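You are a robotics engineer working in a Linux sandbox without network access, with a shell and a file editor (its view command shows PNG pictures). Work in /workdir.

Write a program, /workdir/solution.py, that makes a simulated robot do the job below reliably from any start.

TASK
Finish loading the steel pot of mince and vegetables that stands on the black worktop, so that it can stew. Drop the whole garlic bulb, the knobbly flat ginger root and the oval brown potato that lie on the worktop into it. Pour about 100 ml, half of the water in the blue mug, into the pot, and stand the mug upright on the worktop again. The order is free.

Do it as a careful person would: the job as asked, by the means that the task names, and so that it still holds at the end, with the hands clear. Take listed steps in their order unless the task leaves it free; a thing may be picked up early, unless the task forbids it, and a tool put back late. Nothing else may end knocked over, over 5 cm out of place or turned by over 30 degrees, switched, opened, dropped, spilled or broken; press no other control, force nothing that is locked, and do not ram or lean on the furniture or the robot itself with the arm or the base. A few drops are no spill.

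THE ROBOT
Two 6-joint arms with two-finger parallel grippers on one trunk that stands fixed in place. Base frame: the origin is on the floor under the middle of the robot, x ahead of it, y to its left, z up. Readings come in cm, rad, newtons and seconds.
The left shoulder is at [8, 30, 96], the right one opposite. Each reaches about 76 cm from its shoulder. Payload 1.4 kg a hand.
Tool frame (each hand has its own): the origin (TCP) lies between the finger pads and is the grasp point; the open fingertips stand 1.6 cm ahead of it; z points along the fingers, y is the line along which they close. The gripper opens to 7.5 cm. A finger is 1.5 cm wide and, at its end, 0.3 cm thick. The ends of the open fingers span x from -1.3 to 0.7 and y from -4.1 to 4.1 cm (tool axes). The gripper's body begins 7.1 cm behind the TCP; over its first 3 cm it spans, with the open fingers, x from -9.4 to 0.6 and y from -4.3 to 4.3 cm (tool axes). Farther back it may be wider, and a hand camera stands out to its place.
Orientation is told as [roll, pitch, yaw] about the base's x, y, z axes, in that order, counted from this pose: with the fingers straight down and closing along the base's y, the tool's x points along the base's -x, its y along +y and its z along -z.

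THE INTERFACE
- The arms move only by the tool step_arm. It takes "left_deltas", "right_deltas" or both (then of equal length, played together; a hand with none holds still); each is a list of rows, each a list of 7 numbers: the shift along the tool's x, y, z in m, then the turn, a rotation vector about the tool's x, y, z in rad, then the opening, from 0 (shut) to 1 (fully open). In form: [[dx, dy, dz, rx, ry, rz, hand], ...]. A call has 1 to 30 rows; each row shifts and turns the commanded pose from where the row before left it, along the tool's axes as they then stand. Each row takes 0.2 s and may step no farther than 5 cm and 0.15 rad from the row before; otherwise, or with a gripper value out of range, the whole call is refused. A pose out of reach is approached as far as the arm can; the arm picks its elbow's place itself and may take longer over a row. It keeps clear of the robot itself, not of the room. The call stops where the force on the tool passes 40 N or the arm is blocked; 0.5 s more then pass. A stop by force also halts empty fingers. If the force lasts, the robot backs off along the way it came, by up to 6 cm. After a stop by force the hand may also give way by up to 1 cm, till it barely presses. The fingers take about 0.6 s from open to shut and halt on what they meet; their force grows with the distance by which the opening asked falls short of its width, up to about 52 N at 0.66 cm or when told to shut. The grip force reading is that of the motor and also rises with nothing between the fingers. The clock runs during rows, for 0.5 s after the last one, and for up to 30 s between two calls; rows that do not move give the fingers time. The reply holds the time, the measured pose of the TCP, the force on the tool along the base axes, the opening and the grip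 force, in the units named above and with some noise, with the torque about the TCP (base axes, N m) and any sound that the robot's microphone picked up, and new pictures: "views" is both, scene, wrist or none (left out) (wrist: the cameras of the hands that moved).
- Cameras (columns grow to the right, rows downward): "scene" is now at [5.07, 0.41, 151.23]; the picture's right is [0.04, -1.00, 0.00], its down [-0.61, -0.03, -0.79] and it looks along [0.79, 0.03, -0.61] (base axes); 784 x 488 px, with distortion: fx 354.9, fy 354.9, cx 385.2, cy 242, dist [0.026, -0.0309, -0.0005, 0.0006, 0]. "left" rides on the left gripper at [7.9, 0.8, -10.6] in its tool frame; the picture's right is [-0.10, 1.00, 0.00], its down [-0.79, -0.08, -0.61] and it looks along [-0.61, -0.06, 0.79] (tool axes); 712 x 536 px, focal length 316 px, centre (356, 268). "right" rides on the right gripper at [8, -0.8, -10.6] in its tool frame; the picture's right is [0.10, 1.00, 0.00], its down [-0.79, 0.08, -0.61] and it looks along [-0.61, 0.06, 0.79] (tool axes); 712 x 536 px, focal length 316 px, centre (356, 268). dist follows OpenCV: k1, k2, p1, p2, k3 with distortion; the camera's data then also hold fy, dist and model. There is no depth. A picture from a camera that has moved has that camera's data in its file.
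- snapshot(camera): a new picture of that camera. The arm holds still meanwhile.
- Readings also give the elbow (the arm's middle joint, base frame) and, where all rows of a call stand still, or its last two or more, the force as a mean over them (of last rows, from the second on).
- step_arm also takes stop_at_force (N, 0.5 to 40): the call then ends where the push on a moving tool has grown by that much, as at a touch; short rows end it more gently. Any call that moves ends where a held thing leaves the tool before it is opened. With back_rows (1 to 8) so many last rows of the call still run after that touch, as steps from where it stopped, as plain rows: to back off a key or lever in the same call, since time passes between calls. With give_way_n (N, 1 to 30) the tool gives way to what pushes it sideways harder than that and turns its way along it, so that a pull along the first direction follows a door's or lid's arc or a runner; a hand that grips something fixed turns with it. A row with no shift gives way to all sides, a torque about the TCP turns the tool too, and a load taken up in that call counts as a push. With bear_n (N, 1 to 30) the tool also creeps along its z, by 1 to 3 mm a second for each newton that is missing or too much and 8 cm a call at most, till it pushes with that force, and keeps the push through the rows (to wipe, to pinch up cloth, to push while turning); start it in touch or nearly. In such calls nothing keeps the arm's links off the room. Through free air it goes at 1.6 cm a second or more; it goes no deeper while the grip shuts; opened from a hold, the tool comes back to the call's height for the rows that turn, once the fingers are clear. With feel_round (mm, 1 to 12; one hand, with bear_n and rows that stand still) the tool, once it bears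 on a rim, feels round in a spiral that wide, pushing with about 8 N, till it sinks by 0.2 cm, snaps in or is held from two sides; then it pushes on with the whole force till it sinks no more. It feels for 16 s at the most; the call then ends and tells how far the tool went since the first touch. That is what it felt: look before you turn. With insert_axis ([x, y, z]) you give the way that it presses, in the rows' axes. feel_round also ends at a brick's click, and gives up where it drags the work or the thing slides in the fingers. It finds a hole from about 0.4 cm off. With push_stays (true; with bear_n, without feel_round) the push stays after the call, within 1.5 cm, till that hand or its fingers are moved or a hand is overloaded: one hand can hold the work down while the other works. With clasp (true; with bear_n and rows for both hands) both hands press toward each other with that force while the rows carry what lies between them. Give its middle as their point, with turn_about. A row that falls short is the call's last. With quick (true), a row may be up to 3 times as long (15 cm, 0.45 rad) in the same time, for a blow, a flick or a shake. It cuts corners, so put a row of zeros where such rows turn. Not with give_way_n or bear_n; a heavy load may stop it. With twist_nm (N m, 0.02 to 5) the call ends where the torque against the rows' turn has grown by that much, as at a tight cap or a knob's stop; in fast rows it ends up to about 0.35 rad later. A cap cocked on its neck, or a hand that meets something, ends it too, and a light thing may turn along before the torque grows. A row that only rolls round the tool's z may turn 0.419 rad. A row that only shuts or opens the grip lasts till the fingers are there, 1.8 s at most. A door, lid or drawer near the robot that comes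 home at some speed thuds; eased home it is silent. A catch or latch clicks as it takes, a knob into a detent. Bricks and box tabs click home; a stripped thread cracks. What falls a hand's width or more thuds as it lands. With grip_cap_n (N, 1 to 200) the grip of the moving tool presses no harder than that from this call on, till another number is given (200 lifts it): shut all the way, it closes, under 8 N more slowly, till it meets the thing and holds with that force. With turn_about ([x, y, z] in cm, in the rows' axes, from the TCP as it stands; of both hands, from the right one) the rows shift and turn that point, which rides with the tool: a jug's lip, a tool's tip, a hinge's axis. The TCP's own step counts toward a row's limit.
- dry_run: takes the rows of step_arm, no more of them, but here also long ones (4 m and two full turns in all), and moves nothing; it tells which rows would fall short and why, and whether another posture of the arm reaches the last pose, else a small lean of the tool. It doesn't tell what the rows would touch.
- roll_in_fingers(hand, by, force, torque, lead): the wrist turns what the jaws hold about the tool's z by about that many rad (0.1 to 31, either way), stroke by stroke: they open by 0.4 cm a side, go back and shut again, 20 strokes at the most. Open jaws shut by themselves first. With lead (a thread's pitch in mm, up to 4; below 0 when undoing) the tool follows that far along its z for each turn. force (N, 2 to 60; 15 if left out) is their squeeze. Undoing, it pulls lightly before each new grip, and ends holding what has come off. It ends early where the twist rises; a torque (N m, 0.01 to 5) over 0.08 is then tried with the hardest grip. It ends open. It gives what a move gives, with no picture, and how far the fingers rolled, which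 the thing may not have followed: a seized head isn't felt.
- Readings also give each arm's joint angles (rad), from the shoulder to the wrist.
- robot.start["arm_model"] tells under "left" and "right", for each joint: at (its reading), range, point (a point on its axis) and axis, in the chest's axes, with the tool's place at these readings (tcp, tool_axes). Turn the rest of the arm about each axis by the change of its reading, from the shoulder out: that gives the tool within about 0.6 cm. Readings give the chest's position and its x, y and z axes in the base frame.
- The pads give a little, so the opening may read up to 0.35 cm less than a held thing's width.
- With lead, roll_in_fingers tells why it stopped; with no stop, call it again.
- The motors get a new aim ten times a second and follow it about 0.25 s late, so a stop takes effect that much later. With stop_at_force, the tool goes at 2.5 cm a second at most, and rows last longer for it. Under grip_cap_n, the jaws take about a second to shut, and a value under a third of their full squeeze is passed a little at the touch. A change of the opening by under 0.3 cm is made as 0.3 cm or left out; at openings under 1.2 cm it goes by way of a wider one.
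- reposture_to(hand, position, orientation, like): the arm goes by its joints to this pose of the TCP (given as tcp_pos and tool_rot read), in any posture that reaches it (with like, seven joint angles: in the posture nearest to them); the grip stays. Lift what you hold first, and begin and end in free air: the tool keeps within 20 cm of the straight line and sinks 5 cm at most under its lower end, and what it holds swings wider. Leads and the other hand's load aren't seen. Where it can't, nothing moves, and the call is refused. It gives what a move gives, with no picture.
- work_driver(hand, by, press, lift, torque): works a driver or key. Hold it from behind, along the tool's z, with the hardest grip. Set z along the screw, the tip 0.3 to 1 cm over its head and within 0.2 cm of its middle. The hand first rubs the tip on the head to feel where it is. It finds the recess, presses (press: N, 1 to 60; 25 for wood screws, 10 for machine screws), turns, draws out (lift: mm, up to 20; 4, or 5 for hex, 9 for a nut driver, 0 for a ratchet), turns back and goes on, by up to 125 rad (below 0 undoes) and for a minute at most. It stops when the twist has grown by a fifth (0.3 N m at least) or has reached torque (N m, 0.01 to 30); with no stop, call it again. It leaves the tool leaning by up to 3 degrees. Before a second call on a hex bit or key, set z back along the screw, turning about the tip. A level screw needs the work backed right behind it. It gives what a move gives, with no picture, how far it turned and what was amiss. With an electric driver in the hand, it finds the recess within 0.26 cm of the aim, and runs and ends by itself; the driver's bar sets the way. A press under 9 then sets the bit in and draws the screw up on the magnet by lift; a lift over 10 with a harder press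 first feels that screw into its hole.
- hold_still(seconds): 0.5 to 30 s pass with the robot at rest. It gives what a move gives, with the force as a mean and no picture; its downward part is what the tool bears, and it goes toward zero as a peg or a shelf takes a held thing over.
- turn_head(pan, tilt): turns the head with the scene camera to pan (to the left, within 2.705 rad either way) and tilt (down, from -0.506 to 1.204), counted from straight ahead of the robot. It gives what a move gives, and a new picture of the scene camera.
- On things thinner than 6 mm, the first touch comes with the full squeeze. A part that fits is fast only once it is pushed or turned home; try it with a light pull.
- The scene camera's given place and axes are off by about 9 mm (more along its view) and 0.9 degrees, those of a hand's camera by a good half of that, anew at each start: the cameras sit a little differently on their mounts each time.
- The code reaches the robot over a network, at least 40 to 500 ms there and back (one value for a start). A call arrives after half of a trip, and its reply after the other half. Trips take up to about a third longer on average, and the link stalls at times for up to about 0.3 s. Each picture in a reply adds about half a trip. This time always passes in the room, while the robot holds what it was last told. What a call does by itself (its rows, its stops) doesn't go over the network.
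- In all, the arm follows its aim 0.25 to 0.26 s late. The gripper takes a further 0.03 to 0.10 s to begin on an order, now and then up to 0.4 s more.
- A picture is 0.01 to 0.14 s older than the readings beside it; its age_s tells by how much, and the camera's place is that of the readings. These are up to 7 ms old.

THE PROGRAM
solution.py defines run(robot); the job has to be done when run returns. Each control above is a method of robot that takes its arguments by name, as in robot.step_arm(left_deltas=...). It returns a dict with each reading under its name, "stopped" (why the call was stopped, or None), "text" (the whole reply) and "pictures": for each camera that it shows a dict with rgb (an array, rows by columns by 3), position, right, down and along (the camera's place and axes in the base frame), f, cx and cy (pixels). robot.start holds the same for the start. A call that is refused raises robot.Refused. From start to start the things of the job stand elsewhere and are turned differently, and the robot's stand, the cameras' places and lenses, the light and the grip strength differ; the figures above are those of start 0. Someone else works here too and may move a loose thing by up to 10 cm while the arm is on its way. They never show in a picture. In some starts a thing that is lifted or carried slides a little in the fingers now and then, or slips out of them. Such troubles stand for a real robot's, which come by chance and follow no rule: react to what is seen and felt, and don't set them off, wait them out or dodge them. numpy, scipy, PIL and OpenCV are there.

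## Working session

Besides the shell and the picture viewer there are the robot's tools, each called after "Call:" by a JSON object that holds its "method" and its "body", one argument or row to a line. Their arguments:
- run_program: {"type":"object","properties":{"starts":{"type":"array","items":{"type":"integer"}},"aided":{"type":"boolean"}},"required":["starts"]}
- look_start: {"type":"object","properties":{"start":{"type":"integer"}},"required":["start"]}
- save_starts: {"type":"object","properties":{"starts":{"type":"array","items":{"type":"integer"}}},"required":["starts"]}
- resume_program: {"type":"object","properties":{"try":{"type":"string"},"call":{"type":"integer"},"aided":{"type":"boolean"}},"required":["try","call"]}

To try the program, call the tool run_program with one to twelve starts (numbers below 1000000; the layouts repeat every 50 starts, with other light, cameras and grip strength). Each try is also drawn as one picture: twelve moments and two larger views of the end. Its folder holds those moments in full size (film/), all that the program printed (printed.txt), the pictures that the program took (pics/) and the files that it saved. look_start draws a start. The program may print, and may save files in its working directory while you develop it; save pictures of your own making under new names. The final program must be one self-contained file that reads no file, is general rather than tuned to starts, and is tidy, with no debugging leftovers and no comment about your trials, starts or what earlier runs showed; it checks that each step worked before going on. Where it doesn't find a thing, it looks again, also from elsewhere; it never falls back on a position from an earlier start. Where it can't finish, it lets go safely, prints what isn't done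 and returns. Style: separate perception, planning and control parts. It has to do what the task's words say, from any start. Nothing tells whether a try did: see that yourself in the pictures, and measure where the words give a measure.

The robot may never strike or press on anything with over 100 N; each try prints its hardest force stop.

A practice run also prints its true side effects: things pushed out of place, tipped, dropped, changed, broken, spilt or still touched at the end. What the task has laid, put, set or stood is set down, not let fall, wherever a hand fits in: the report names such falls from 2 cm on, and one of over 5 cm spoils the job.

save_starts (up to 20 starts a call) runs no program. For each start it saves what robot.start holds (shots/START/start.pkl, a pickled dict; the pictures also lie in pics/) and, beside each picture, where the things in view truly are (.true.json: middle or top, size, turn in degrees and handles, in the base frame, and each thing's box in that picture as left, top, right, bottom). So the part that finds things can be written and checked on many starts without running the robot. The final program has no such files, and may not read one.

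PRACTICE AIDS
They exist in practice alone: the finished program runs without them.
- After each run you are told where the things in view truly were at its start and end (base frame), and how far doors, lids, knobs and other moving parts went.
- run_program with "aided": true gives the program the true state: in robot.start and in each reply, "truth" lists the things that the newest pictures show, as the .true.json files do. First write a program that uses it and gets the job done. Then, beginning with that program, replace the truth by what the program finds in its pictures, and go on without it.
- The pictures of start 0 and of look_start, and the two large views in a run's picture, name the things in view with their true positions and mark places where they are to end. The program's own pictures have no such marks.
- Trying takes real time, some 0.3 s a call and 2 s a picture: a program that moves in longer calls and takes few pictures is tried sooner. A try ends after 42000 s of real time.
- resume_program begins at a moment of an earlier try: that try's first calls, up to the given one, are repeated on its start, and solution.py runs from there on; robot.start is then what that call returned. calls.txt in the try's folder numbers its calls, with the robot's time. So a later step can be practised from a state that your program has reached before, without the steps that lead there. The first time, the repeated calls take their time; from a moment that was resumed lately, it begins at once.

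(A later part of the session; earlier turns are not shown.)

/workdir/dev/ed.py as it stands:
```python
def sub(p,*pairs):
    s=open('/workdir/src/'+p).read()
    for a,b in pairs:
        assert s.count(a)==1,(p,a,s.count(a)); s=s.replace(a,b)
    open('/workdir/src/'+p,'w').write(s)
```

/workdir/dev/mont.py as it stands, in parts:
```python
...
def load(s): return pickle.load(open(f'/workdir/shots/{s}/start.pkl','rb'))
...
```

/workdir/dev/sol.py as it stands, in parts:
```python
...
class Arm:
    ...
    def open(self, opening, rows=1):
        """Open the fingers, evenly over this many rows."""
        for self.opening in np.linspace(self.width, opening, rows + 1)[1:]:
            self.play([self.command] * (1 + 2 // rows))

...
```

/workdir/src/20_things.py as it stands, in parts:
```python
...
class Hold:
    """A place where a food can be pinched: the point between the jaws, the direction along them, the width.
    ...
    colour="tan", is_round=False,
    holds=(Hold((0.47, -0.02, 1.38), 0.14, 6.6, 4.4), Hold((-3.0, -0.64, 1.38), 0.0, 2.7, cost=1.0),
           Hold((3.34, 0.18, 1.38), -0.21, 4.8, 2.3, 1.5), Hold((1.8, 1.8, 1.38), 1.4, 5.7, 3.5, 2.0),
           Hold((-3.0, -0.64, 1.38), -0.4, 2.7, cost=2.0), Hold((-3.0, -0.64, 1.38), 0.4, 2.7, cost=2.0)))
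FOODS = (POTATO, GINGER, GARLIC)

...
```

```bash
cd /workdir; cat dev/g1.py dev/g2.py dev/mc.py dev/build.py dev/rec.py dev/gin.py; grep -v '  go\|learn\|patch\|survey\|mount' runs/020_start114/dbg.txt | head -80
```

```text
import sys; sys.path.insert(0,'/workdir/dev')
from mc import *
for k in range(16):
    s=scene(); th=s.pop(GINGER.name); s.pop(POTATO.name); out=[]
    for l in L:
        row=[]
        for h in GINGER.holds[:3]:
            g=min(food_grips(l,th,h,list(s.values())),key=lambda g:g.cost,default=None)
            row.append('  -- ' if g is None else '%4.1f(p%2.0f l%2.0f)'%(g.cost,np.degrees(angle_between(g.pose.z,-UP)),np.degrees(np.arcsin(abs(g.pose.axes[2,1])))))
        out.append(' '.join(row))
    print(s[POT.name].position[:2],' | '.join(out))
import sys; sys.path.insert(0,'/workdir/dev')
from mc import *
np.set_printoptions(suppress=True,precision=1,linewidth=200)
pot=standing(POT,[56,5,92.],math.pi/2); g=standing(GINGER,[45,-10,92.]); h=GINGER.holds[0]; hb=hand_balls(7.5)
for dyaw in (0,0.15):
 for lean in (0,5,10):
  row=[]
  for pitch in (35,40,45,50,55,60,65):
    ax=about(UP,h.along+dyaw)@about(FORWARD,math.radians(lean))@tool_axes(0.,math.radians(pitch))
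    tool=Pose(g.pose.carry(np.array([h.point]))[0]-ax@np.array([-.2,0,.6]),ax); c=tool.carry(hb[:,:3]); d=distance_to(pot,c)-hb[:,3]; i=d.argmin()
    k=hb[:,2]<-3; fl=(c[k,2]-92-hb[k,3]); j=fl.argmin()
    row.append('%4.1f(z%4.1f) fl%4.1f@%3.0f'%(d[i],c[i,2]-92,fl[j],c[k][j,0]-56))
  print(dyaw,lean,' | '.join(row))
import sys,time; sys.path.insert(0,'/workdir/dev')
import sol; from sol import *
from collections import Counter
rng=np.random.default_rng(1); L=[Linkage('right'),Linkage('left')]
pots=[(63.9,10),(56,1.9),(54.4,10),(51,1.2),(56,10),(51,3.9),(66,10),(60,17)]
def scene():
    px,py=pots[rng.integers(len(pots))]; P=lambda x,y:np.array([px+x,py+y,92.])
    return {POT.name:standing(POT,P(0,0),math.pi/2),MUG.name:standing(MUG,P(rng.uniform(-9,1),rng.uniform(-38,-26)),rng.uniform(0,TURN)),
      BOTTLE.name:standing(BOTTLE,P(14.5,-33)),GARLIC.name:standing(GARLIC,P(-13,12)),GINGER.name:standing(GINGER,P(-11,-15)),
      POTATO.name:standing(POTATO,P(rng.uniform(-15,-6),rng.uniform(-34,-24)),rng.uniform(0,TURN))}
if __name__=='__main__':
  for food in FOODS:
    res=[]; t0=time.time()
    while len(res)<80:
        s=scene(); th=s.pop(food.name)
        for f in FOODS[:FOODS.index(food)]: s.pop(f.name)
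        p=th.position+rng.uniform(2,10)*bearing(rng.uniform(0,TURN)); th=standing(food if food.is_round or rng.random()<.7 else overturned(food),p,rng.uniform(0,TURN))
        if p[0]<s[POT.name].position[0]-15: continue
        gap=min((distance_to(o,th.balls[:,:3])-th.balls[:,3]).min() for o in s.values())
        if gap<-0.6: continue
        best=min([g for l in L for g in plan_grips(l,th,list(s.values()))[:1]],key=lambda g:g.cost,default=None)
        res.append((gap,best.cost if best else 99,best.width if best else 0))
    r=np.array(res); print(food.name,'%.1fs each'%((time.time()-t0)/80),Counter(r[:,2].tolist()))
    for lo,hi in((-1,.5),(.5,2),(2,4),(4,99)):
        k=(r[:,0]>=lo)&(r[:,0]<hi); print('  gap',lo,hi,'n',k.sum(),'none',(r[k,1]>50).sum(),'cost>3',((r[k,1]>3)&(r[k,1]<50)).sum())
import sys,glob
src=''.join(open(f).read() for f in sorted(glob.glob('/workdir/src/[0-9]*.py'))).rstrip()+'\n'
open('/workdir/dev/sol.py','w').write(src)
if len(sys.argv)>1:
    extra=''.join('\n\n'+open(f'/workdir/dev/{a}.py').read() for a in sys.argv[1:] if a!='final')
    open('/workdir/solution.py','w').write(src+extra)
# ---- practice harness ----
import pickle as _pk, traceback as _tb
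np.set_printoptions(suppress=True,precision=2,linewidth=220)
_DBG=open('dbg.txt','w'); _CALLS=[]; _STATE={}
def P(*a): print(f'[{len(_CALLS)}|{_STATE.get("clock",0):.0f}s]',*a,file=_DBG,flush=True)
def _truth(name):
    t=_STATE.get('truth')
    if isinstance(t,dict): t=t.get('things',t)
    for x in t or []:
        if x['name']==name: return x
class _Rec:
    def __init__(s,robot): s._r=robot; s.start=robot.start; s.Refused=robot.Refused
    def __getattr__(s,n):
        def f(**k):
            r=getattr(s._r,n)(**k); _CALLS.append((n,k,r)); _STATE['clock']=r.get('clock',_STATE.get('clock',0))
            if r.get('truth'): _STATE['truth']=r['truth']
            if r.get('stopped'): P('STOPPED',r['stopped'])
            for w in ('thud','sound','heard','click','splash'):
                if w in r['text']: P('TEXT',[l for l in r['text'].split('\n') if w in l]); break
            return r
        return f
def _wrap(owner,name,after,before=None):
    raw=owner[name] if isinstance(owner,dict) else owner.__dict__[name]; static=isinstance(raw,staticmethod); f=raw.__func__ if static else raw
    def g(*a,**k):
        b=before(*a,**k) if before else None
        r=f(*a,**k); after(r,b,*a,**k); return r
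    if isinstance(owner,dict): owner[name]=g
    else: setattr(owner,name,staticmethod(g) if static else g)
_G=globals(); _d=lambda x:np.degrees(x).round(1)
_wrap(Arm,'follow',lambda r,b,a,path,*x,**k:P('  go',a.side[0],a.tool.position.round(1),'err',a.tool.position-a.linkage.pose(path[-1]).position,'dq',_d(a.joints-path[-1]),'lead',_d(a.lead),'w',a.width))
_wrap(Arm,'learn',lambda r,b,a,s,e,n:P('  learn',a.side[0],*(('rot',_d(e),'sd',_d(np.sqrt(np.diag(n)))) if not s[:,6:].any() else ('pos',e)),'off',_d(a.linkage.offsets),'base',a.linkage.base-a.motors.base))
_wrap(Arm,'shut',lambda r,b,a,*x:P('shut',a.width,a.reading('finger_force')))
_wrap(Arm,'calibrate_camera',lambda r,b,a:P('mount',r,a.mount.position))
_f=lambda t:(*t.position[:2].round(1).tolist(),round(float(_d(azimuth(t.pose.axes[:,0])))))
_wrap(Scene,'survey',lambda r,b,j,w:P('survey',{n[:6]:_f(t) for n,t in j.things.items()},'in pot',{n[:6]:_f(t)[:2] for n,t in j.in_pot.items()}))
_wrap(Hand,'reach_for',lambda r,b,h,t,g,s:P('reached',t.shape.name,h.arm.side,'q',_d(h.arm.joints),'cost',round(r[1].cost,2),'width',r[1].width,'pitch',_d(angle_between(r[1].pose.z,-UP))))
def _seen(r,b,h,*a,**k):
    if r is None: P('held: NOT SEEN'); return
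    P('held: moved',(h.held.pose.inverse()@r.pose).carry(np.array([9.5*UP]))[0]-9.5*UP,_d(rotation_vector(r.pose.axes@h.held.pose.axes.T)),'depth %.2f w %.2f'%(dot(r.top-FINGERTIP,r.pose.z),h.arm.width),'tilt',_d(angle_between((h.arm.tool@r.pose).z,UP)),'centre',(h.arm.tool@r.pose).carry(np.array([[1.9,0,4.75]]))[0],*(['truth',{k:v for k,v in (_truth('mug') or {}).items() if k in('centre','tilt')}] if _STATE.get('truth') else []))
_wrap(Hand,'see_mug',_seen)
_wrap(_G,'find_water',lambda r,b,v,m,*a:P('water',r and round(r),'depth',r and round(depth_of_water(r),2)))
_wrap(Hand,'tip',lambda r,b,h,p,t,s:P('tipped to',_d(t),'is',_d(h.tilt),'lip',p.lip-h.scene.pot.position,'dir',_d(p.direction),'lip angle',_d((p.lip_angle+np.pi)%TURN-np.pi),'q',_d(h.arm.joints)))
_wrap(Arm,'wait',lambda r,b,a,s:P('waited',s,'tilt',[_d(h.tilt) for h in _STATE['job'].hands if h.held is not None],(_truth('mug') or {}).get('tilt')))
_wrap(Job,'__init__',lambda r,b,j,rb:_STATE.update(job=j))
def _rel(r,b,a,*x):
    j=_STATE['job']
    if POT.name in j.scene.things: P('opened at',a.tool.position-j.scene.pot.position,'w',a.width)
_wrap(Arm,'open',_rel)
_wrap(_G,'find_new_in_pot',lambda r,b,x,y,f,p:P('patch',f.name,ndimage.binary_opening(y&~ndimage.binary_dilation(x),np.ones((4,4))).sum()/16))
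_wrap(_G,'find_moved_pot',lambda r,b,v,p:r and P('POT MOVED',(r.position-p.position)[:2]))
_wrap(Hand,'rate_pour',lambda r,b,h,m,w:r[0] and P('pour rating',h.arm.side,round(r[1],1),'wrist offset',_d(h.linkage.offsets[3])))
def _lag(r,b,a,*x,**k):
    if a.load[3]: P('  go lag',_d(a.motors.joints(a.command)-a.motors.joints(a.read_pose)),'model',_d(a.linkage.lag(a.joints,a.load)),'F',a.reading('force'))
_wrap(Arm,'play',_lag)
_init=Mishap.__init__
def _mi(s,*a): _init(s,*a); P('MISHAP',*a)
Mishap.__init__=_mi
_run=run
def run(robot):
    try: _run(_Rec(robot))
    except Exception: P(_tb.format_exc()); print(_tb.format_exc()[-900:])
    finally:
        if not _STATE.get('replay'): _pk.dump((robot.start,_CALLS),open('calls.pkl','wb'))
_ch=Hand.check_hold
def _chk(h):
    v=h.arm.picture(); t=_truth('ginger root')
    if h.held.shape.name=='ginger root': P('GINGER w',h.arm.width,h.grip.width,'tcp z %.1f'%h.arm.tool.position[2],t and (t['centre'],t['tilt'])); cv2.imwrite('g%03d.png'%len(_CALLS),v.rgb[60:380,190:520,::-1])
    _ch(h)
Hand.check_hold=_chk
def _run(robot):
    global FOOD_SQUEEZE
    job=Job(robot)
    for h in job.hands: h.wake()
    job.persist(partial(job.load_food,POTATO))
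    FOOD_SQUEEZE=200.0
    job.persist(partial(job.load_food,GINGER))
[17|42s] reached potato right q [14.6 33.1 69.  61.2 13.3 83.4] cost 1.41 width 6.4 pitch 21.1
[18|44s] shut 6.29 27.4
[25|59s] MISHAP the right arm was stopped (row 1 (row 1: the arm is stretched; short by 0.0 cm and 0.07 rad))
[26|60s] MISHAP the right arm was stopped (row 1 (row 1: the arm is stretched; short by 1.3 cm and 0.0 rad))
[35|85s] reached ginger root right q [ 28.4  29.5  82.2  31.9 -18.6 -23.4] cost 2.38 width 2.7 pitch 40.0
[36|87s] shut 2.21 56.5
[43|101s] opened at [-5.71 -3.58 10.05] w 5.13
[47|117s] POTLOOK [68.35  1.97 94.5 ] [68.6   2.72 94.5 ] {'name': 'ginger root', 'centre': [68.1, 3.6, 97.1], 'size': [9.3, 6.6, 2.8], 'yaw': -9.0, 'tilt': 39, 'foot_top_z': [92.6, 101.6]} [-14.94  14.9   21.55]
[58|142s] reached garlic bulb left q [-10.5  21.9  93.   27.4 -15.1 -26.1] cost 0.46 width 5.4 pitch 40.3
[59|145s] shut 5.37 28.6
[64|157s] opened at [-4.76  5.28  9.21] w 7.48
[69|172s] water 206 depth 3.54
[69|172s] pour rating right 8.1 wrist offset -2.4
[77|191s] reached mug right q [ 1.8 46.3 48.4 35.  -1.4 -1. ] cost 2.8 width 0.7 pitch 50.0
[78|192s] shut 1.19 56.6
[79|193s] held: moved [ 0.02  0.26 -0.13] [-0.4 -1.1  0.5] depth 2.83 w 1.19 tilt 0.8 centre [ 65.14 -26.76  96.68] truth {'centre': [64.5, -26.4, 96.8], 'tilt': 1}
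[83|200s] held: moved [ 0.11 -0.1  -0.02] [-0.3 -4.1  0.3] depth 2.94 w 1.05 tilt 3.3 centre [ 64.27 -26.51  98.74] truth {'centre': [63.6, -26.1, 98.8], 'tilt': 2}
[85|207s] held: moved [-0.    0.01 -0.01] [-0.2  0.1  0.2] depth 2.91 w 1.05 tilt 0.4 centre [ 55.06 -12.85  99.1 ] truth {'centre': [54.5, -12.3, 99.4], 'tilt': 2}
[93|217s] opened at [ -9.54 -20.67   7.11] w 3.62
[98|232s] water 206 depth 3.54
[98|232s] pour rating right 7.5 wrist offset -2.4
[98|232s] pour rating left 7.9 wrist offset 0.3
[104|247s] reached mug right q [17.5 29.  73.1 33.1 -1.9 -1.8] cost 1.67 width 0.7 pitch 45.0
[105|249s] shut 0.92 57.0
[106|250s] held: moved [ 0.23 -0.12 -0.21] [-0.4 -0.7  0.4] depth 2.88 w 0.92 tilt 1.3 centre [ 54.92 -12.79  96.57] truth {'centre': [54.3, -12.4, 96.8], 'tilt': 0}
[109|256s] held: moved [ 0.   -0.03 -0.07] [ 0.6 -1.  -0.5] depth 2.89 w 0.89 tilt 0.4 centre [ 54.41 -13.04  98.43] truth {'centre': [53.9, -12.7, 98.8], 'tilt': 2}
[113|267s] held: moved [ 0.04 -0.06  0.08] [ 0.1 -1.2 -0.1] depth 3.01 w 0.89 tilt 39.4 centre [ 66.13  -0.78 106.99] truth {'centre': [65.7, -0.6, 107.6], 'tilt': 39}
[114|270s] tipped to 38.3 is 38.9 lip [-5.35 -4.57 15.69] dir 167.0 lip angle -87.6 q [ 30.3  50.   34.2  20.9 -16.2  19.1]
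[117|279s] tipped to 59.4 is 58.4 lip [-5.35 -4.57 15.69] dir 167.0 lip angle -87.6 q [ 32.9  40.4  68.3 -21.3 -20.3  34.3]
[118|279s] held: moved [0.01 0.   0.01] [-0.3 -0.3  0.2] depth 3.01 w 0.86 tilt 58.6 centre [ 66.83  -0.76 107.45] truth {'centre': [66.5, -0.6, 108.0], 'tilt': 58}
[119|284s] tipped to 63.4 is 62.2 lip [-5.35 -4.57 15.69] dir 167.0 lip angle -87.6 q [ 33.4  39.7  71.8 -27.6 -20.8  37.3]
[121|288s] waited 3.0 tilt [np.float64(63.5)] 63
[122|293s] tipped to 38.3 is 39.0 lip [-5.35 -4.57 15.69] dir 167.0 lip angle -87.6 q [ 30.3  52.1  30.5  22.8 -16.9  19.5]
[123|294s] waited 1.0 tilt [np.float64(39.0)] 38
[125|303s] held: moved [-0.04  0.04 -0.06] [ 0.  1. -0.] depth 2.93 w 0.86 tilt 0.3 centre [ 54.96 -12.89  99.57] truth {'centre': [54.6, -12.7, 99.8], 'tilt': 1}
[133|315s] opened at [ -9.88 -21.05   7.47] w 3.59
[138|330s] water 109 depth 6.06
```

```bash
cd /workdir; sed -n 1,60p runs/020_start114/dbg.txt | cut -c1-260; sed -n 15,32p runs/020_start114/calls.txt | cut -c1-200; ls runs/020_start114
```

```text
[1|2s]   go r [ 36.7 -30.3 101.1] err [ 0.14 -0.03  0.08] dq [-0.1  0.6 -0.8  0.5  0.1  0. ] lead [0. 0. 0. 0. 0. 0.] w 7.51
[2|5s]   go r [ 27.  -42.2 111.1] err [ 0.   -0.15  0.13] dq [-0.2 -0.2  0.  -0.3 -0.1  0.1] lead [0. 0. 0. 0. 0. 0.] w 7.51
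[3|8s]   go r [ 35.8 -33.  118.9] err [-0.16  0.03 -0.06] dq [ 0.1 -0.3  0.1  0.4 -0.1  0.4] lead [0. 0. 0. 0. 0. 0.] w 7.51
[4|9s]   learn r rot [-1.5 -2.9 -0.9] sd [0.2 0.3 0.3] off [-0.2 -0.3 -0.3 -2.4 -0.9  0.7] base [0. 0. 0.]
[4|9s] mount True [  7.9   -0.54 -10.94]
[5|12s]   go r [ 27.1 -41.9 110.8] err [ 0.05  0.1  -0.21] dq [ 0.3 -0.1  0.5 -0.2 -0.2 -0.7] lead [0. 0. 0. 0. 0. 0.] w 7.51
[6|14s]   go l [ 36.8  30.  101.1] err [ 0.14 -0.08  0.07] dq [-0.2  0.5 -0.7  0.4  0.1  0.1] lead [0. 0. 0. 0. 0. 0.] w 7.51
[7|17s]   go l [ 27.   42.  110.8] err [ 0.02  0.01 -0.17] dq [-0.1 -0.5  0.9 -0.8  0.1  0. ] lead [0. 0. 0. 0. 0. 0.] w 7.51
[8|20s]   go l [ 36.   33.  118.9] err [-0.04 -0.03 -0.11] dq [ 0.1 -0.2  0.4 -0.2 -0.3  0.1] lead [0. 0. 0. 0. 0. 0.] w 7.51
[9|21s]   learn l rot [-0.1 -0.  -0.3] sd [0.2 0.3 0.3] off [-0.1 -0.  -0.  -0.  -0.3  0.1] base [0. 0. 0.]
[9|21s] mount True [  8.3    0.5  -10.66]
[10|25s]   go l [ 27.1  42.1 110.9] err [ 0.09  0.07 -0.08] dq [-0.   0.5 -0.3  0.1  0.  -0.1] lead [0. 0. 0. 0. 0. 0.] w 7.51
[11|26s] survey {'pot': (66.6, 6.6, 90), 'mug': (66.2, -25.4, -135), 'oil bo': (79.3, -24.6, 0), 'potato': (52.0, -17.9, 98), 'ginger': (55.4, -8.4, 0), 'garlic': (53.1, 18.4, 0)} in pot {}
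[13|37s]   go r [ 50.6 -21.  101.2] err [-0.05 -0.22 -0.18] dq [-0.3  0.3 -0.2  0.5  0.1  0.2] lead [0. 0. 0. 0. 0. 0.] w 7.51
[14|37s]   learn r rot [-0.6 -0.3  0.5] sd [0.3 0.4 0.3] off [ 0.6 -0.3 -0.3 -2.5 -1.6  0.5] base [0. 0. 0.]
[14|37s]   learn r pos [-0.57 -0.36 -0.4 ] off [ 0.5 -0.2 -0.1 -2.8 -1.6  0.6] base [-0.54 -0.3  -0.2 ]
[15|40s]   go r [ 51.4 -19.6  98.2] err [-0.01  0.1   0.12] dq [ 0.1 -0.3  0.2 -0.2  0.  -0.1] lead [0. 0. 0. 0. 0. 0.] w 7.51
[16|40s]   learn r rot [-0.   0.1 -0. ] sd [0.3 0.4 0.3] off [ 0.5 -0.2 -0.1 -2.7 -1.6  0.6] base [-0.53 -0.3  -0.2 ]
[16|40s]   learn r pos [-0.05 -0.06  0.12] off [ 0.5 -0.2 -0.1 -2.7 -1.6  0.6] base [-0.55 -0.32 -0.14]
[17|42s]   go r [ 52.2 -18.6  94.9] err [0.   0.02 0.13] dq [-0.  -0.1 -0.2  0.2  0.1 -0.1] lead [0. 0. 0. 0. 0. 0.] w 7.51
[17|42s] reached potato right q [14.6 33.1 69.  61.2 13.3 83.4] cost 1.41 width 6.4 pitch 21.1
[18|44s] shut 6.29 27.4
[19|46s]   go r [ 51.7 -19.1  96.5] err [-0.35 -0.23 -0.7 ] dq [-0.1  0.4  0.6  0.4 -0.1 -0. ] lead [0. 0. 0. 0. 0. 0.] w 6.29
[20|51s]   go r [ 57.5  -4.1 110.5] err [-0.6  -0.26 -1.32] dq [ 0.  -0.3  1.7  1.4  0.2  0. ] lead [0. 0. 0. 0. 0. 0.] w 6.18
[22|55s]   go r [ 62.6   3.5 100.6] err [-0.65 -0.19 -1.01] dq [ 0.2 -0.7  2.   0.8 -0.3 -0.1] lead [0. 0. 0. 0. 0. 0.] w 6.18
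[23|56s]   go r [ 62.9   3.7 100.6] err [-0.31 -0.04 -0.98] dq [ 0.1  0.3  0.5  0.9  0.2 -0.1] lead [-0.1  0.5 -1.4 -0.6  0.2  0.1] w 6.18
[24|57s]   go r [ 63.2   3.8 101. ] err [-0.04  0.06 -0.56] dq [ 0.   0.6 -0.4  0.5  0.1 -0.2] lead [-0.2  0.3 -1.7 -1.2  0.1  0.2] w 6.18
[25|59s] MISHAP the right arm was stopped (row 1 (row 1: the arm is stretched; short by 0.0 cm and 0.07 rad))
[26|60s] MISHAP the right arm was stopped (row 1 (row 1: the arm is stretched; short by 1.3 cm and 0.0 rad))
[27|67s]   go r [ 26.3 -42.2 110.6] err [-0.2   0.07 -0.3 ] dq [-0.7 -1.2  1.7 -1.   0.9 -0.3] lead [0. 0. 0. 0. 0. 0.] w 7.48
[28|68s] patch potato 42.0
[28|68s] survey {'pot': (66.7, 6.6, 90), 'mug': (66.2, -25.3, -135), 'oil bo': (79.3, -24.6, 0), 'ginger': (55.5, -8.4, 0), 'garlic': (53.1, 18.5, 0)} in pot {'potato': (64.3, 6.0)}
[29|71s] survey {'pot': (66.7, 6.6, 90), 'mug': (66.2, -25.4, -135), 'oil bo': (79.3, -24.6, 0), 'ginger': (55.5, -8.4, 0), 'garlic': (53.1, 18.4, 0)} in pot {'potato': (64.3, 6.0)}
[30|78s]   go r [47.6 -9.  99.3] err [ 0.25 -0.01  0.18] dq [-0.3 -0.1 -0.1 -0.5  0.2 -0.1] lead [0. 0. 0. 0. 0. 0.] w 5.08
[31|79s]   learn r rot [-0.6  0.2 -0.1] sd [0.3 0.3 0.3] off [ 0.3 -0.2 -0.  -2.5 -1.8  0.8] base [-0.56 -0.2  -0.11]
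[31|79s]   learn r pos [ 0.17  0.03 -0.15] off [ 0.3 -0.1  0.  -2.5 -1.7  0.8] base [-0.46 -0.18 -0.23]
[32|81s]   go r [49.7 -9.  97. ] err [ 0.18 -0.03  0.51] dq [-0.1 -0.5 -0.  -0.4 -0.2 -0.5] lead [0. 0. 0. 0. 0. 0.] w 5.08
[33|82s]   go r [49.7 -9.  96.6] err [ 0.11 -0.03  0.15] dq [-0.1 -0.2  0.2 -0.4  0.  -0.2] lead [0.1 0.4 0.  0.3 0.1 0.4] w 5.08
[34|82s]   learn r rot [-0.1 -0.1  0. ] sd [0.3 0.3 0.3] off [ 0.4 -0.2  0.  -2.6 -1.8  0.9] base [-0.46 -0.18 -0.24]
[34|82s]   learn r pos [-0.18  0.15  0.07] off [ 0.4 -0.2  0.  -2.6 -1.8  0.9] base [-0.53 -0.13 -0.19]
[35|85s]   go r [51.9 -9.2 93.8] err [ 0.03 -0.14  0.  ] dq [-0.1 -0.3  0.5 -0.5 -0.1  0. ] lead [0.1 0.3 0.  0.2 0.1 0.3] w 5.08
[35|85s] reached ginger root right q [ 28.4  29.5  82.2  31.9 -18.6 -23.4] cost 2.38 width 2.7 pitch 40.0
[36|87s] shut 2.21 56.5
[37|89s]   go r [51.1 -9.3 94.8] err [-0.22 -0.1  -1.03] dq [-0.1  0.7  0.7 -0.2  0.4  0.1] lead [0.1 0.3 0.  0.2 0.1 0.3] w 2.21
[38|93s]   go r [ 61.2  -5.5 113.8] err [-0.16 -0.27 -0.44] dq [-0.2 -0.8  1.7 -0.3  0.  -0.2] lead [0.  0.1 0.  0.1 0.1 0.1] w 2.13
[40|97s]   go r [ 60.5   2.7 101.3] err [-0.32 -0.12 -0.67] dq [ 0.  -0.2  0.9  0.5  0.2 -0.1] lead [0.  0.1 0.  0.1 0.  0.1] w 2.13
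[41|98s]   go r [ 60.6   2.6 101.4] err [-0.22 -0.15 -0.56] dq [ 0.  -0.   0.6  0.5 -0.1 -0.3] lead [ 0.   0.2 -0.6 -0.3 -0.1  0.2] w 2.13
[42|99s]   go r [ 60.8   2.9 101.8] err [-0.05  0.07 -0.17] dq [ 0.1  0.   0.3 -0.1 -0.2 -0.2] lead [ 0.   0.2 -1.1 -0.6  0.   0.4] w 2.13
[43|101s] opened at [-5.71 -3.58 10.05] w 5.13
[44|107s]   go r [ 26.4 -42.2 110.6] err [-0.05 -0.06 -0.23] dq [-0.8 -1.4  2.  -1.8  0.8 -0.2] lead [ 0.   0.1 -0.4 -0.2  0.   0.1] w 5.13
[45|108s] patch ginger root 11.9375
[45|108s] survey {'pot': (66.7, 6.6, 90), 'mug': (66.3, -25.3, -135), 'oil bo': (79.3, -24.6, 0), 'garlic': (53.2, 18.5, 0)} in pot {'potato': (64.3, 6.0), 'ginger': (68.6, 2.7)}
[46|116s]   go l [ 57.2   9.6 110.4] err [0.07 0.04 0.37] dq [ 0.1 -0.2 -0.2 -0.2 -0.1 -0.1] lead [0. 0. 0. 0. 0. 0.] w 7.51
[47|117s]   learn l rot [-0.  -0.2  0. ] sd [0.3 0.3 0.3] off [-0.1 -0.1 -0.1 -0.1 -0.1  0.1] base [0. 0. 0.]
[47|117s] patch ginger root 19.125
[47|117s] POTLOOK [68.35  1.97 94.5 ] [68.6   2.72 94.5 ] {'name': 'ginger root', 'centre': [68.1, 3.6, 97.1], 'size': [9.3, 6.6, 2.8], 'yaw': -9.0, 'tilt': 39, 'foot_top_z': [92.6, 101.6]} [-14.94  14.9   21.55]
[48|123s]   go l [ 27.   42.1 110.9] err [-0.01  0.06 -0.08] dq [-0.   0.   0.1 -0.1  0.2 -0.1] lead [0. 0. 0. 0. 0. 0.] w 7.51
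[49|124s] survey {'pot': (66.7, 6.6, 90), 'mug': (66.3, -25.4, -135), 'oil bo': (79.3, -25.1, 0), 'garlic': (53.2, 18.4, 0)} in pot {'potato': (64.3, 6.0), 'ginger': (68.6, 2.7)}
[50|131s]   go l [49.2 21.4 99.7] err [0.05 0.15 0.24] dq [ 0.2 -0.2 -0.1  0.1 -0.  -0.1] lead [0. 0. 0. 0. 0. 0.] w 7.51
[51|132s]   learn l rot [-0.   0.1  0.2] sd [0.3 0.3 0.2] off [-0.  -0.  -0.  -0.1 -0.1  0.1] base [0. 0. 0.]
15 39.5 s step_arm
16 40.3 s step_arm
17 42.5 s step_arm
18 44.5 s step_arm
19 46.5 s step_arm
20 50.6 s step_arm
21 51.7 s turn_head
22 55.4 s step_arm
23 56.4 s step_arm
24 57.4 s step_arm
25 59.3 s step_arm
26 60.3 s step_arm
27 66.7 s step_arm
28 67.8 s turn_head
29 70.6 s turn_head
30 77.8 s step_arm
31 78.6 s step_arm
32 80.8 s step_arm
calls.pkl
calls.txt
dbg.txt
film
film.png
pics
pot.png
potmap.png
printed.txt
solution.py
```

```bash
cd /workdir; cat > dev/q1.py <<'E'
import sys,pickle; sys.path.insert(0,'/workdir/dev')
from sol import *
np.set_printoptions(suppress=True,precision=3,linewidth=200)
st,calls=pickle.load(open('runs/020_start114/calls.pkl','rb'))
for i in range(21,27):
    n,k,r=calls[i]
    print(i+1,n,{a:(np.array(b).shape,np.array(b)[0],np.array(b)[-1]) if 'deltas' in a else b for a,b in k.items()})
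    print('   ',r['text'][:700].replace('\n',' | '))
    print('   ',r.get('right_joint angles'))
E
python3 dev/build.py; python3 dev/q1.py
```

```text
22 step_arm {'right_deltas': ((13, 7), array([-0.002,  0.001,  0.002,  0.005, -0.006,  0.018,  0.   ]), array([0., 0., 0., 0., 0., 0., 0.]))}
    clock: 55.4 | left_tcp_pos: [27.04, 42.22, 111.01] | left_tool_rot: [0.007, -0.595, 0.499] | left_force: [0.8, -1.4, -0.8] | left_wrist_torque: [-0.04, -0.02, -0.05] | left_width: 7.51 | left_finger_force: 0.1 | left_joint angles: [-0.527, -0.36, 0.0, 1.646, 1.262, 1.564, -0.023] | left_elbow: [-0.31, 26.3, 120.69] | right_tcp_pos: [62.5, 3.35, 99.55] | right_tool_rot: [0.021, -0.989, 0.526] | right_force: [-1.2, -0.9, -1.0] | right_wrist_torque: [-0.06, -0.01, 0.03] | right_width: 6.18 | right_finger_force: 27.4 | right_joint angles: [0.529, 0.929, 0.0, 0.698, 0.525, 1.552, 0.002] | right_elbow: [26.0, -18.3, 111.8] | right joints allow a turn about the tool's z of: [2.094, -2.094] | chest position: [-0.01, -0.0, 95.99] | chest
    [0.529, 0.929, 0.0, 0.698, 0.525, 1.552, 0.002]
23 step_arm {'right_deltas': ((2, 7), array([-0.008, -0.001,  0.   , -0.001, -0.026, -0.001,  0.   ]), array([0., 0., 0., 0., 0., 0., 0.]))}
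    clock: 56.4 | left_tcp_pos: [27.04, 42.22, 111.01] | left_tool_rot: [0.007, -0.595, 0.499] | left_force: [-0.5, 0.9, -1.4] | left_wrist_torque: [0.01, -0.03, -0.04] | left_width: 7.51 | left_finger_force: 0.0 | left_joint angles: [-0.527, -0.36, 0.0, 1.644, 1.262, 1.564, -0.023] | left_elbow: [-0.31, 26.3, 120.69] | right_tcp_pos: [62.85, 3.51, 99.57] | right_tool_rot: [0.028, -0.998, 0.524] | right_force: [-4.6, -2.7, -1.9] | right_wrist_torque: [-0.05, 0.04, -0.04] | right_width: 6.18 | right_finger_force: 27.2 | right_joint angles: [0.525, 0.948, 0.0, 0.67, 0.527, 1.545, 0.0] | right_elbow: [26.29, -18.2, 111.41] | right joints allow a turn about the tool's z of: [2.094, -2.094] | chest position: [-0.01, -0.0, 95.99] | chest 
    [0.525, 0.948, 0.0, 0.67, 0.527, 1.545, 0.0]
24 step_arm {'right_deltas': ((2, 7), array([-0.007, -0.001, -0.002,  0.003, -0.02 , -0.002,  0.   ]), array([0., 0., 0., 0., 0., 0., 0.]))}
    clock: 57.4 | left_tcp_pos: [27.04, 42.22, 111.01] | left_tool_rot: [0.007, -0.595, 0.501] | left_force: [0.3, -1.2, -1.5] | left_wrist_torque: [-0.06, -0.03, -0.05] | left_width: 7.51 | left_finger_force: 0.1 | left_joint angles: [-0.527, -0.36, 0.0, 1.644, 1.262, 1.564, -0.023] | left_elbow: [-0.31, 26.3, 120.69] | right_tcp_pos: [63.14, 3.61, 99.98] | right_tool_rot: [0.028, -1.014, 0.522] | right_force: [-6.5, -4.4, -3.4] | right_wrist_torque: [-0.02, 0.01, 0.01] | right_width: 6.18 | right_finger_force: 26.7 | right_joint angles: [0.525, 0.955, 0.0, 0.648, 0.525, 1.546, 0.002] | right_elbow: [26.4, -18.19, 111.21] | right joints allow a turn about the tool's z of: [2.094, -2.094] | chest position: [-0.01, -0.0, 95.99] | che
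    [0.525, 0.955, 0.0, 0.648, 0.525, 1.546, 0.002]
25 step_arm {'right_deltas': ((3, 7), array([0., 0., 0., 0., 0., 0., 1.]), array([0., 0., 0., 0., 0., 0., 1.]))}
    clock: 59.3 | left_tcp_pos: [27.04, 42.22, 111.02] | left_tool_rot: [0.007, -0.595, 0.501] | left_force: [-0.8, 0.7, -0.9] | left_mean force: [-0.42, -0.56, -1.19] | left_wrist_torque: [-0.01, 0.0, -0.05] | left_width: 7.51 | left_finger_force: 0.0 | left_joint angles: [-0.527, -0.36, 0.0, 1.644, 1.262, 1.564, -0.023] | left_elbow: [-0.31, 26.3, 120.69] | right_tcp_pos: [62.53, 3.38, 99.37] | right_tool_rot: [0.03, -0.978, 0.527] | right_force: [-1.3, 0.8, -1.3] | right_mean force: [-2.1, -1.05, -0.58] | right_wrist_torque: [-0.05, 0.04, 0.01] | right_width: 7.48 | right_finger_force: 0.1 | right_joint angles: [0.525, 0.953, 0.0, 0.653, 0.56, 1.541, 0.0] | right_elbow: [26.31, -18.21, 111.29] | right hand out of reach, approache
    [0.525, 0.953, 0.0, 0.653, 0.56, 1.541, 0.0]
26 step_arm {'right_deltas': ((29, 7), array([-0.003, -0.003, -0.009, -0.003,  0.002,  0.009,  1.   ]), array([0., 0., 0., 0., 0., 0., 1.]))}
    clock: 60.3 | left_tcp_pos: [27.04, 42.22, 111.02] | left_tool_rot: [0.007, -0.595, 0.501] | left_force: [-0.6, -0.4, -0.9] | left_wrist_torque: [0.02, -0.04, -0.04] | left_width: 7.51 | left_finger_force: 0.0 | left_joint angles: [-0.527, -0.36, 0.0, 1.644, 1.262, 1.564, -0.023] | left_elbow: [-0.31, 26.3, 120.69] | right_tcp_pos: [62.86, 3.49, 100.3] | right_tool_rot: [0.03, -0.97, 0.525] | right_force: [1.1, 0.0, -0.4] | right_wrist_torque: [-0.01, 0.01, 0.02] | right_width: 7.48 | right_finger_force: 0.1 | right_joint angles: [0.525, 1.042, 0.0, 0.436, 0.693, 1.541, 0.0] | right_elbow: [27.49, -17.61, 109.28] | right hand out of reach, approached as far as the arm can: row 1 (row 1: the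 arm is stretched; short by 1.3 cm 
    [0.525, 1.042, 0.0, 0.436, 0.693, 1.541, 0.0]
27 step_arm {'right_deltas': ((28, 7), array([-0.003, -0.005, -0.009,  0.009,  0.006,  0.013,  1.   ]), array([0., 0., 0., 0., 0., 0., 1.]))}
    clock: 66.7 | left_tcp_pos: [27.05, 42.24, 111.05] | left_tool_rot: [0.007, -0.595, 0.501] | left_force: [-0.1, 0.1, -1.3] | left_wrist_torque: [0.03, -0.03, 0.0] | left_width: 7.51 | left_finger_force: 0.3 | left_joint angles: [-0.527, -0.36, 0.0, 1.644, 1.262, 1.564, -0.023] | left_elbow: [-0.31, 26.3, 120.69] | right_tcp_pos: [26.08, -41.15, 110.13] | right_tool_rot: [0.054, -0.556, -0.541] | right_force: [1.8, -0.7, 2.1] | right_wrist_torque: [-0.09, -0.03, -0.02] | right_width: 7.48 | right_finger_force: 0.1 | right_joint angles: [-0.548, -0.387, 0.0, 1.684, 1.288, 1.513, -0.005] | right_elbow: [-0.82, -25.91, 120.51] | right joints allow a turn about the tool's z of: [2.269, -2.269] | chest position: [-0.01, -0.0, 95.99]
    [-0.548, -0.387, 0.0, 1.684, 1.288, 1.513, -0.005]
```

```bash
cd /workdir; python3 dev/g2.py; python3 dev/g1.py
```

```text
0 0 -1.3(z10.6) fl 3.6@-12 | -1.3(z10.8) fl 2.5@-25 | -1.0(z10.9) fl 1.2@-25 | -0.4(z10.9) fl-0.1@-25 |  0.3(z10.9) fl-1.4@-25 |  0.7(z 1.8) fl-2.7@-25 |  0.7(z 1.9) fl-4.0@-25
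0 5 -1.1(z11.0) fl 3.2@-12 | -0.9(z11.2) fl 2.5@-25 | -0.4(z11.3) fl 1.2@-25 |  0.2(z11.4) fl-0.1@-25 |  0.7(z 2.0) fl-1.4@-25 |  0.7(z 2.1) fl-2.7@-25 |  0.8(z 2.2) fl-4.0@-25
0 10 -0.7(z11.3) fl 2.7@-12 | -0.3(z11.5) fl 2.4@-25 |  0.3(z11.6) fl 1.2@-25 |  0.7(z 2.3) fl-0.1@-25 |  0.8(z 2.4) fl-1.4@-25 |  0.8(z 2.5) fl-2.7@-25 |  0.8(z 2.5) fl-4.0@-25
0.15 0 -1.5(z10.6) fl 3.6@-11 | -1.2(z10.8) fl 2.5@-25 | -0.5(z10.9) fl 1.2@-25 |  0.3(z10.9) fl-0.1@-25 |  1.0(z10.9) fl-1.4@-25 |  1.1(z 1.8) fl-2.7@-25 |  1.1(z 1.9) fl-4.0@-25
0.15 5 -1.1(z11.0) fl 3.2@-11 | -0.6(z11.2) fl 2.5@-24 |  0.0(z11.3) fl 1.2@-25 |  0.7(z11.4) fl-0.1@-25 |  1.1(z 2.0) fl-1.4@-25 |  1.1(z 2.1) fl-2.7@-25 |  1.2(z 2.2) fl-4.0@-25
0.15 10 -0.7(z11.3) fl 2.7@-11 | -0.1(z11.5) fl 2.4@-24 |  0.6(z11.6) fl 1.2@-25 |  1.1(z 2.3) fl-0.1@-25 |  1.1(z 2.4) fl-1.4@-25 |  1.2(z 2.5) fl-2.7@-25 |  1.2(z 2.5) fl-4.0@-25
[51.   1.2]  4.6(p50 l 5)  2.4(p40 l 0)   --  |   --   2.6(p45 l 0)   -- 
[56. 10.]  4.6(p50 l 5)  2.4(p40 l 0)   --  |  4.8(p50 l 5)  2.5(p40 l 0)   -- 
[51.   1.2]  4.6(p50 l 5)  2.4(p40 l 0)   --  |   --   2.6(p45 l 0)   -- 
[66. 10.]  4.6(p50 l 5)  2.4(p40 l 0)   --  |   --   2.5(p45 l 0)   -- 
[54.4 10. ]  4.6(p50 l 5)  2.4(p40 l 0)   --  |  4.8(p50 l 5)  2.5(p40 l 0)   -- 
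[56. 10.]  4.6(p50 l 5)  2.4(p40 l 0)   --  |  4.8(p50 l 5)  2.5(p40 l 0)   -- 
[54.4 10. ]  4.6(p50 l 5)  2.4(p40 l 0)   --  |  4.8(p50 l 5)  2.5(p40 l 0)   -- 
[63.9 10. ]  4.6(p50 l 5)  2.4(p40 l 0)   --  |  5.4(p50 l 5)  2.4(p40 l 0)   -- 
[66. 10.]  4.6(p50 l 5)  2.4(p40 l 0)   --  |   --   2.5(p45 l 0)   -- 
[56.   1.9]  4.6(p50 l 5)  2.4(p40 l 0)   --  |   --   2.6(p45 l 0)   -- 
[60. 17.]  4.7(p50 l 5)  2.4(p40 l 0)   --  |  4.7(p50 l 5)  2.4(p40 l 0)   -- 
[54.4 10. ]  4.6(p50 l 5)  2.4(p40 l 0)   --  |  4.8(p50 l 5)  2.5(p40 l 0)   -- 
[60. 17.]  4.7(p50 l 5)  2.4(p40 l 0)   --  |  4.7(p50 l 5)  2.4(p40 l 0)   -- 
[66. 10.]  4.6(p50 l 5)  2.4(p40 l 0)   --  |   --   2.5(p45 l 0)   -- 
[51.   3.9]  4.6(p50 l 5)  2.4(p40 l 0)   --  |   --   2.5(p40 l 0)   -- 
[56.   1.9]  4.6(p50 l 5)  2.4(p40 l 0)   --  |   --   2.6(p45 l 0)   -- 
```

```bash
cd /workdir; cp -r src src_v5; cat > dev/e5.py <<'E'
import sys; sys.path.insert(0,'/workdir/dev')
from ed import sub
sub('20_things.py',
("""    holds=(Hold((0.47, -0.02, 1.38), 0.14, 6.6, 4.4), Hold((-3.0, -0.64, 1.38), 0.0, 2.7, cost=1.0),
           Hold((3.34, 0.18, 1.38), -0.21, 4.8, 2.3, 1.5), Hold((1.8, 1.8, 1.38), 1.4, 5.7, 3.5, 2.0),
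           Hold((-3.0, -0.64, 1.38), -0.4, 2.7, cost=2.0), Hold((-3.0, -0.64, 1.38), 0.4, 2.7, cost=2.0)))
""",
"""    holds=(*(Hold((0.47, -0.02, 1.38), 0.14 + skew, 6.6, 4.4, 3 * abs(skew)) for skew in (-0.13, 0.0, 0.13)),
           Hold((3.34, 0.18, 1.38), -0.21, 4.8, 2.3, 4.0), Hold((1.8, 1.8, 1.38), 1.4, 5.7, 3.5, 4.0),
           *(Hold((-3.0, -0.64, 1.38), skew, 2.7, cost=6.0 + 2.5 * abs(skew)) for skew in (-0.4, 0.0, 0.4))))
"""))
E
python3 dev/e5.py; python3 dev/build.py; sed -i 's/GINGER.holds\[:3\]/GINGER.holds[:3]+GINGER.holds[6:7]/; s/range(16)/range(8)/' dev/g1.py; python3 dev/g1.py; python3 dev/mc.py; cat dev/potlook.py
```

```text
[51.   1.2]  6.2(p50 l 5)  4.6(p50 l 5)  4.1(p50 l 5)  7.4(p40 l 0) |  6.8(p50 l 5)   --    --   7.6(p45 l 0)
[56. 10.]  6.3(p50 l 5)  4.6(p50 l 5)  4.1(p50 l 5)  7.4(p40 l 0) |  6.3(p50 l 5)  4.8(p50 l 5)  4.5(p50 l 5)  7.5(p40 l 0)
[51.   1.2]  6.2(p50 l 5)  4.6(p50 l 5)  4.1(p50 l 5)  7.4(p40 l 0) |  6.8(p50 l 5)   --    --   7.6(p45 l 0)
[66. 10.]  6.2(p50 l 5)  4.6(p50 l 5)  4.1(p50 l 5)  7.4(p40 l 0) |  6.4(p50 l 5)   --   8.1(p50 l 5)  7.5(p45 l 0)
[54.4 10. ]  6.3(p50 l 5)  4.6(p50 l 5)  4.1(p50 l 5)  7.4(p40 l 0) |  6.3(p50 l 5)  4.8(p50 l 5)  4.6(p50 l 5)  7.5(p40 l 0)
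[56. 10.]  6.3(p50 l 5)  4.6(p50 l 5)  4.1(p50 l 5)  7.4(p40 l 0) |  6.3(p50 l 5)  4.8(p50 l 5)  4.5(p50 l 5)  7.5(p40 l 0)
[54.4 10. ]  6.3(p50 l 5)  4.6(p50 l 5)  4.1(p50 l 5)  7.4(p40 l 0) |  6.3(p50 l 5)  4.8(p50 l 5)  4.6(p50 l 5)  7.5(p40 l 0)
[63.9 10. ]  6.2(p50 l 5)  4.6(p50 l 5)  4.1(p50 l 5)  7.4(p40 l 0) |  6.3(p50 l 5)  5.4(p50 l 5)  7.2(p50 l 5)  7.4(p40 l 0)
potato 0.1s each Counter({6.4: 73, 0.0: 7})
  gap -1 0.5 n 25 none 7 cost>3 5
  gap 0.5 2 n 26 none 0 cost>3 4
  gap 2 4 n 15 none 0 cost>3 1
  gap 4 99 n 14 none 0 cost>3 0
ginger root 0.2s each Counter({6.6: 59, 5.7: 10, 2.7: 7, 4.8: 2, 0.0: 2})
  gap -1 0.5 n 10 none 1 cost>3 8
  gap 0.5 2 n 18 none 0 cost>3 12
  gap 2 4 n 23 none 1 cost>3 11
  gap 4 99 n 29 none 0 cost>3 5
garlic bulb 0.9s each Counter({5.4: 80})
  gap -1 0.5 n 14 none 0 cost>3 3
  gap 0.5 2 n 14 none 0 cost>3 0
  gap 2 4 n 22 none 0 cost>3 0
  gap 4 99 n 30 none 0 cost>3 0
_lf=Job.load_food
def _load(j,food):
    r=_lf(j,food)
    if r and food is GINGER:
        v=j.nearest_hand(j.scene.pot).look_into_pot(); cv2.imwrite('pot.png',v.rgb[:,:,::-1].astype(np.uint8))
        m=patches_in_pot(v,j.scene.pot,food.colour); s=find_new_in_pot(j.patches_before[food.name],m,food,j.scene.pot)
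        cv2.imwrite('potmap.png',np.dstack([j.patches_before[food.name],m,m]).astype(np.uint8)*255)
        P('POTLOOK',s and s.position,j.scene.in_pot[food.name].position,_truth('ginger root'),v.eye-j.scene.pot.position)
    return r
Job.load_food=_load
```

```bash
cd /workdir; cat dev/grab.py dev/replay.py dev/tpot.py | head -90
```

```text
"""grab.py folder: pickle the inputs of the perception calls of a run (plain data) to folder/inputs.pkl"""
import sys,pickle; sys.path.insert(0,'/workdir/dev')
from replay import replay
import numpy as np
def plain(m,x):
    if isinstance(x,m.View): return ('view',dict(rgb=x.rgb.astype(np.float16),focal=x.focal,centre=x.centre,hidden=x.hidden.copy(),cam=(x.camera.position.copy(),x.camera.axes.copy())))
    if isinstance(x,m.Thing): return ('thing',x.shape.name,x.shape not in (m.POT,m.MUG,m.BOTTLE,*m.FOODS),x.pose.position.copy(),x.pose.axes.copy())
    if isinstance(x,m.Shape): return ('shape',x.name)
    if isinstance(x,list): return ('list',[plain(m,y) for y in x])
    return ('raw',x)
def grab(folder,names=('find_held_mug','find_again','find_pot','find_water','patches_in_pot','find_food','find_mug')):
    out=[]
    def patch(m,r):
        for n in names:
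            def w(f,n=n):
                def g(*a):
                    args=[plain(m,x) for x in a]; res=f(*a)
                    h=[h for h in m._STATE['job'].hands if h.held is not None]
                    out.append(dict(fn=n,i=r.i,args=args,res=plain(m,res),truth=m._STATE.get('truth'),tool=(h[0].arm.tool.position,h[0].arm.tool.axes) if h else None)); return res
                return g
            setattr(m,n,w(getattr(m,n)))
    replay(folder,patch); pickle.dump(out,open(folder+'/inputs.pkl','wb'))
def inputs(folder,fn):
    import sol
    sh={s.name:s for s in (sol.POT,sol.MUG,sol.BOTTLE,*sol.FOODS)}
    def back(x):
        if x[0]=='view':
            v=object.__new__(sol.View); d=x[1]; v.rgb=d['rgb'].astype(np.float32); v.focal=d['focal']; v.centre=d['centre']; v.hidden=d['hidden']; v.camera=sol.Pose(*d['cam']); return v
        if x[0]=='thing': return sol.Thing(sol.overturned(sh[x[1]]) if x[2] else sh[x[1]],sol.Pose(x[3],x[4]))
        if x[0]=='shape': return sh[x[1]]
        if x[0]=='list': return [back(y) for y in x[1]]
        return x[1]
    return [dict(c,args=[back(a) for a in c['args']],res=back(c['res'])) for c in pickle.load(open(folder+'/inputs.pkl','rb')) if c['fn']==fn]
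if __name__=='__main__':
    for f in sys.argv[1:]: grab(f)
"""replay(run_dir, hooks): run that try's own solution.py against its recorded replies."""
import pickle,os,types,sys,numpy as np
def replay(folder,patch=None):
    folder=os.path.abspath(folder); start,calls=pickle.load(open(folder+'/calls.pkl','rb'))
    os.makedirs('/tmp/rp',exist_ok=True); old=os.getcwd(); os.chdir('/tmp/rp')
    m=types.ModuleType('old'); sys.modules['old']=m
    exec(compile(open(folder+'/solution.py').read(),'old','exec'),m.__dict__)
    m._STATE['replay']=True
    class R:
        class Refused(Exception): pass
        def __init__(s): s.start=start; s.i=0
        def __getattr__(s,n):
            def f(**k):
                c=calls[s.i]; s.i+=1
                assert c[0]==n,(s.i,c[0],n)
                return c[2]
            return f
    r=R()
    if patch: patch(m,r)
    m.run(r); os.chdir(old); return m
import sys,pickle; sys.path.insert(0,'/workdir/dev')
from sol import *; from draw import *
start,calls=pickle.load(open(sys.argv[1]+'/calls.pkl','rb'))
ims=[];ims2=[]
for i,(n,k,r) in enumerate(calls):
    if n=='turn_head' and i+1 in (11,22,36,49,164):
        v=View(r['pictures']['scene']); v.camera=Pose(v.eye,rotation(room_correction(v,.018)[0])@v.camera.axes)
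        pot=find_pot(v); ims.append(label(overlay(v,[],pot.top-3*UP,2.0,(380,340),False),i+1))
        v.rgb=np.stack([v.likeness('tan'),v.likeness('white'),v.likeness('speckled')],-1)*127+127
        ims2.append(overlay(v,[],pot.top-3*UP,2.0,(380,340),False))
grid(ims+ims2,5)
```

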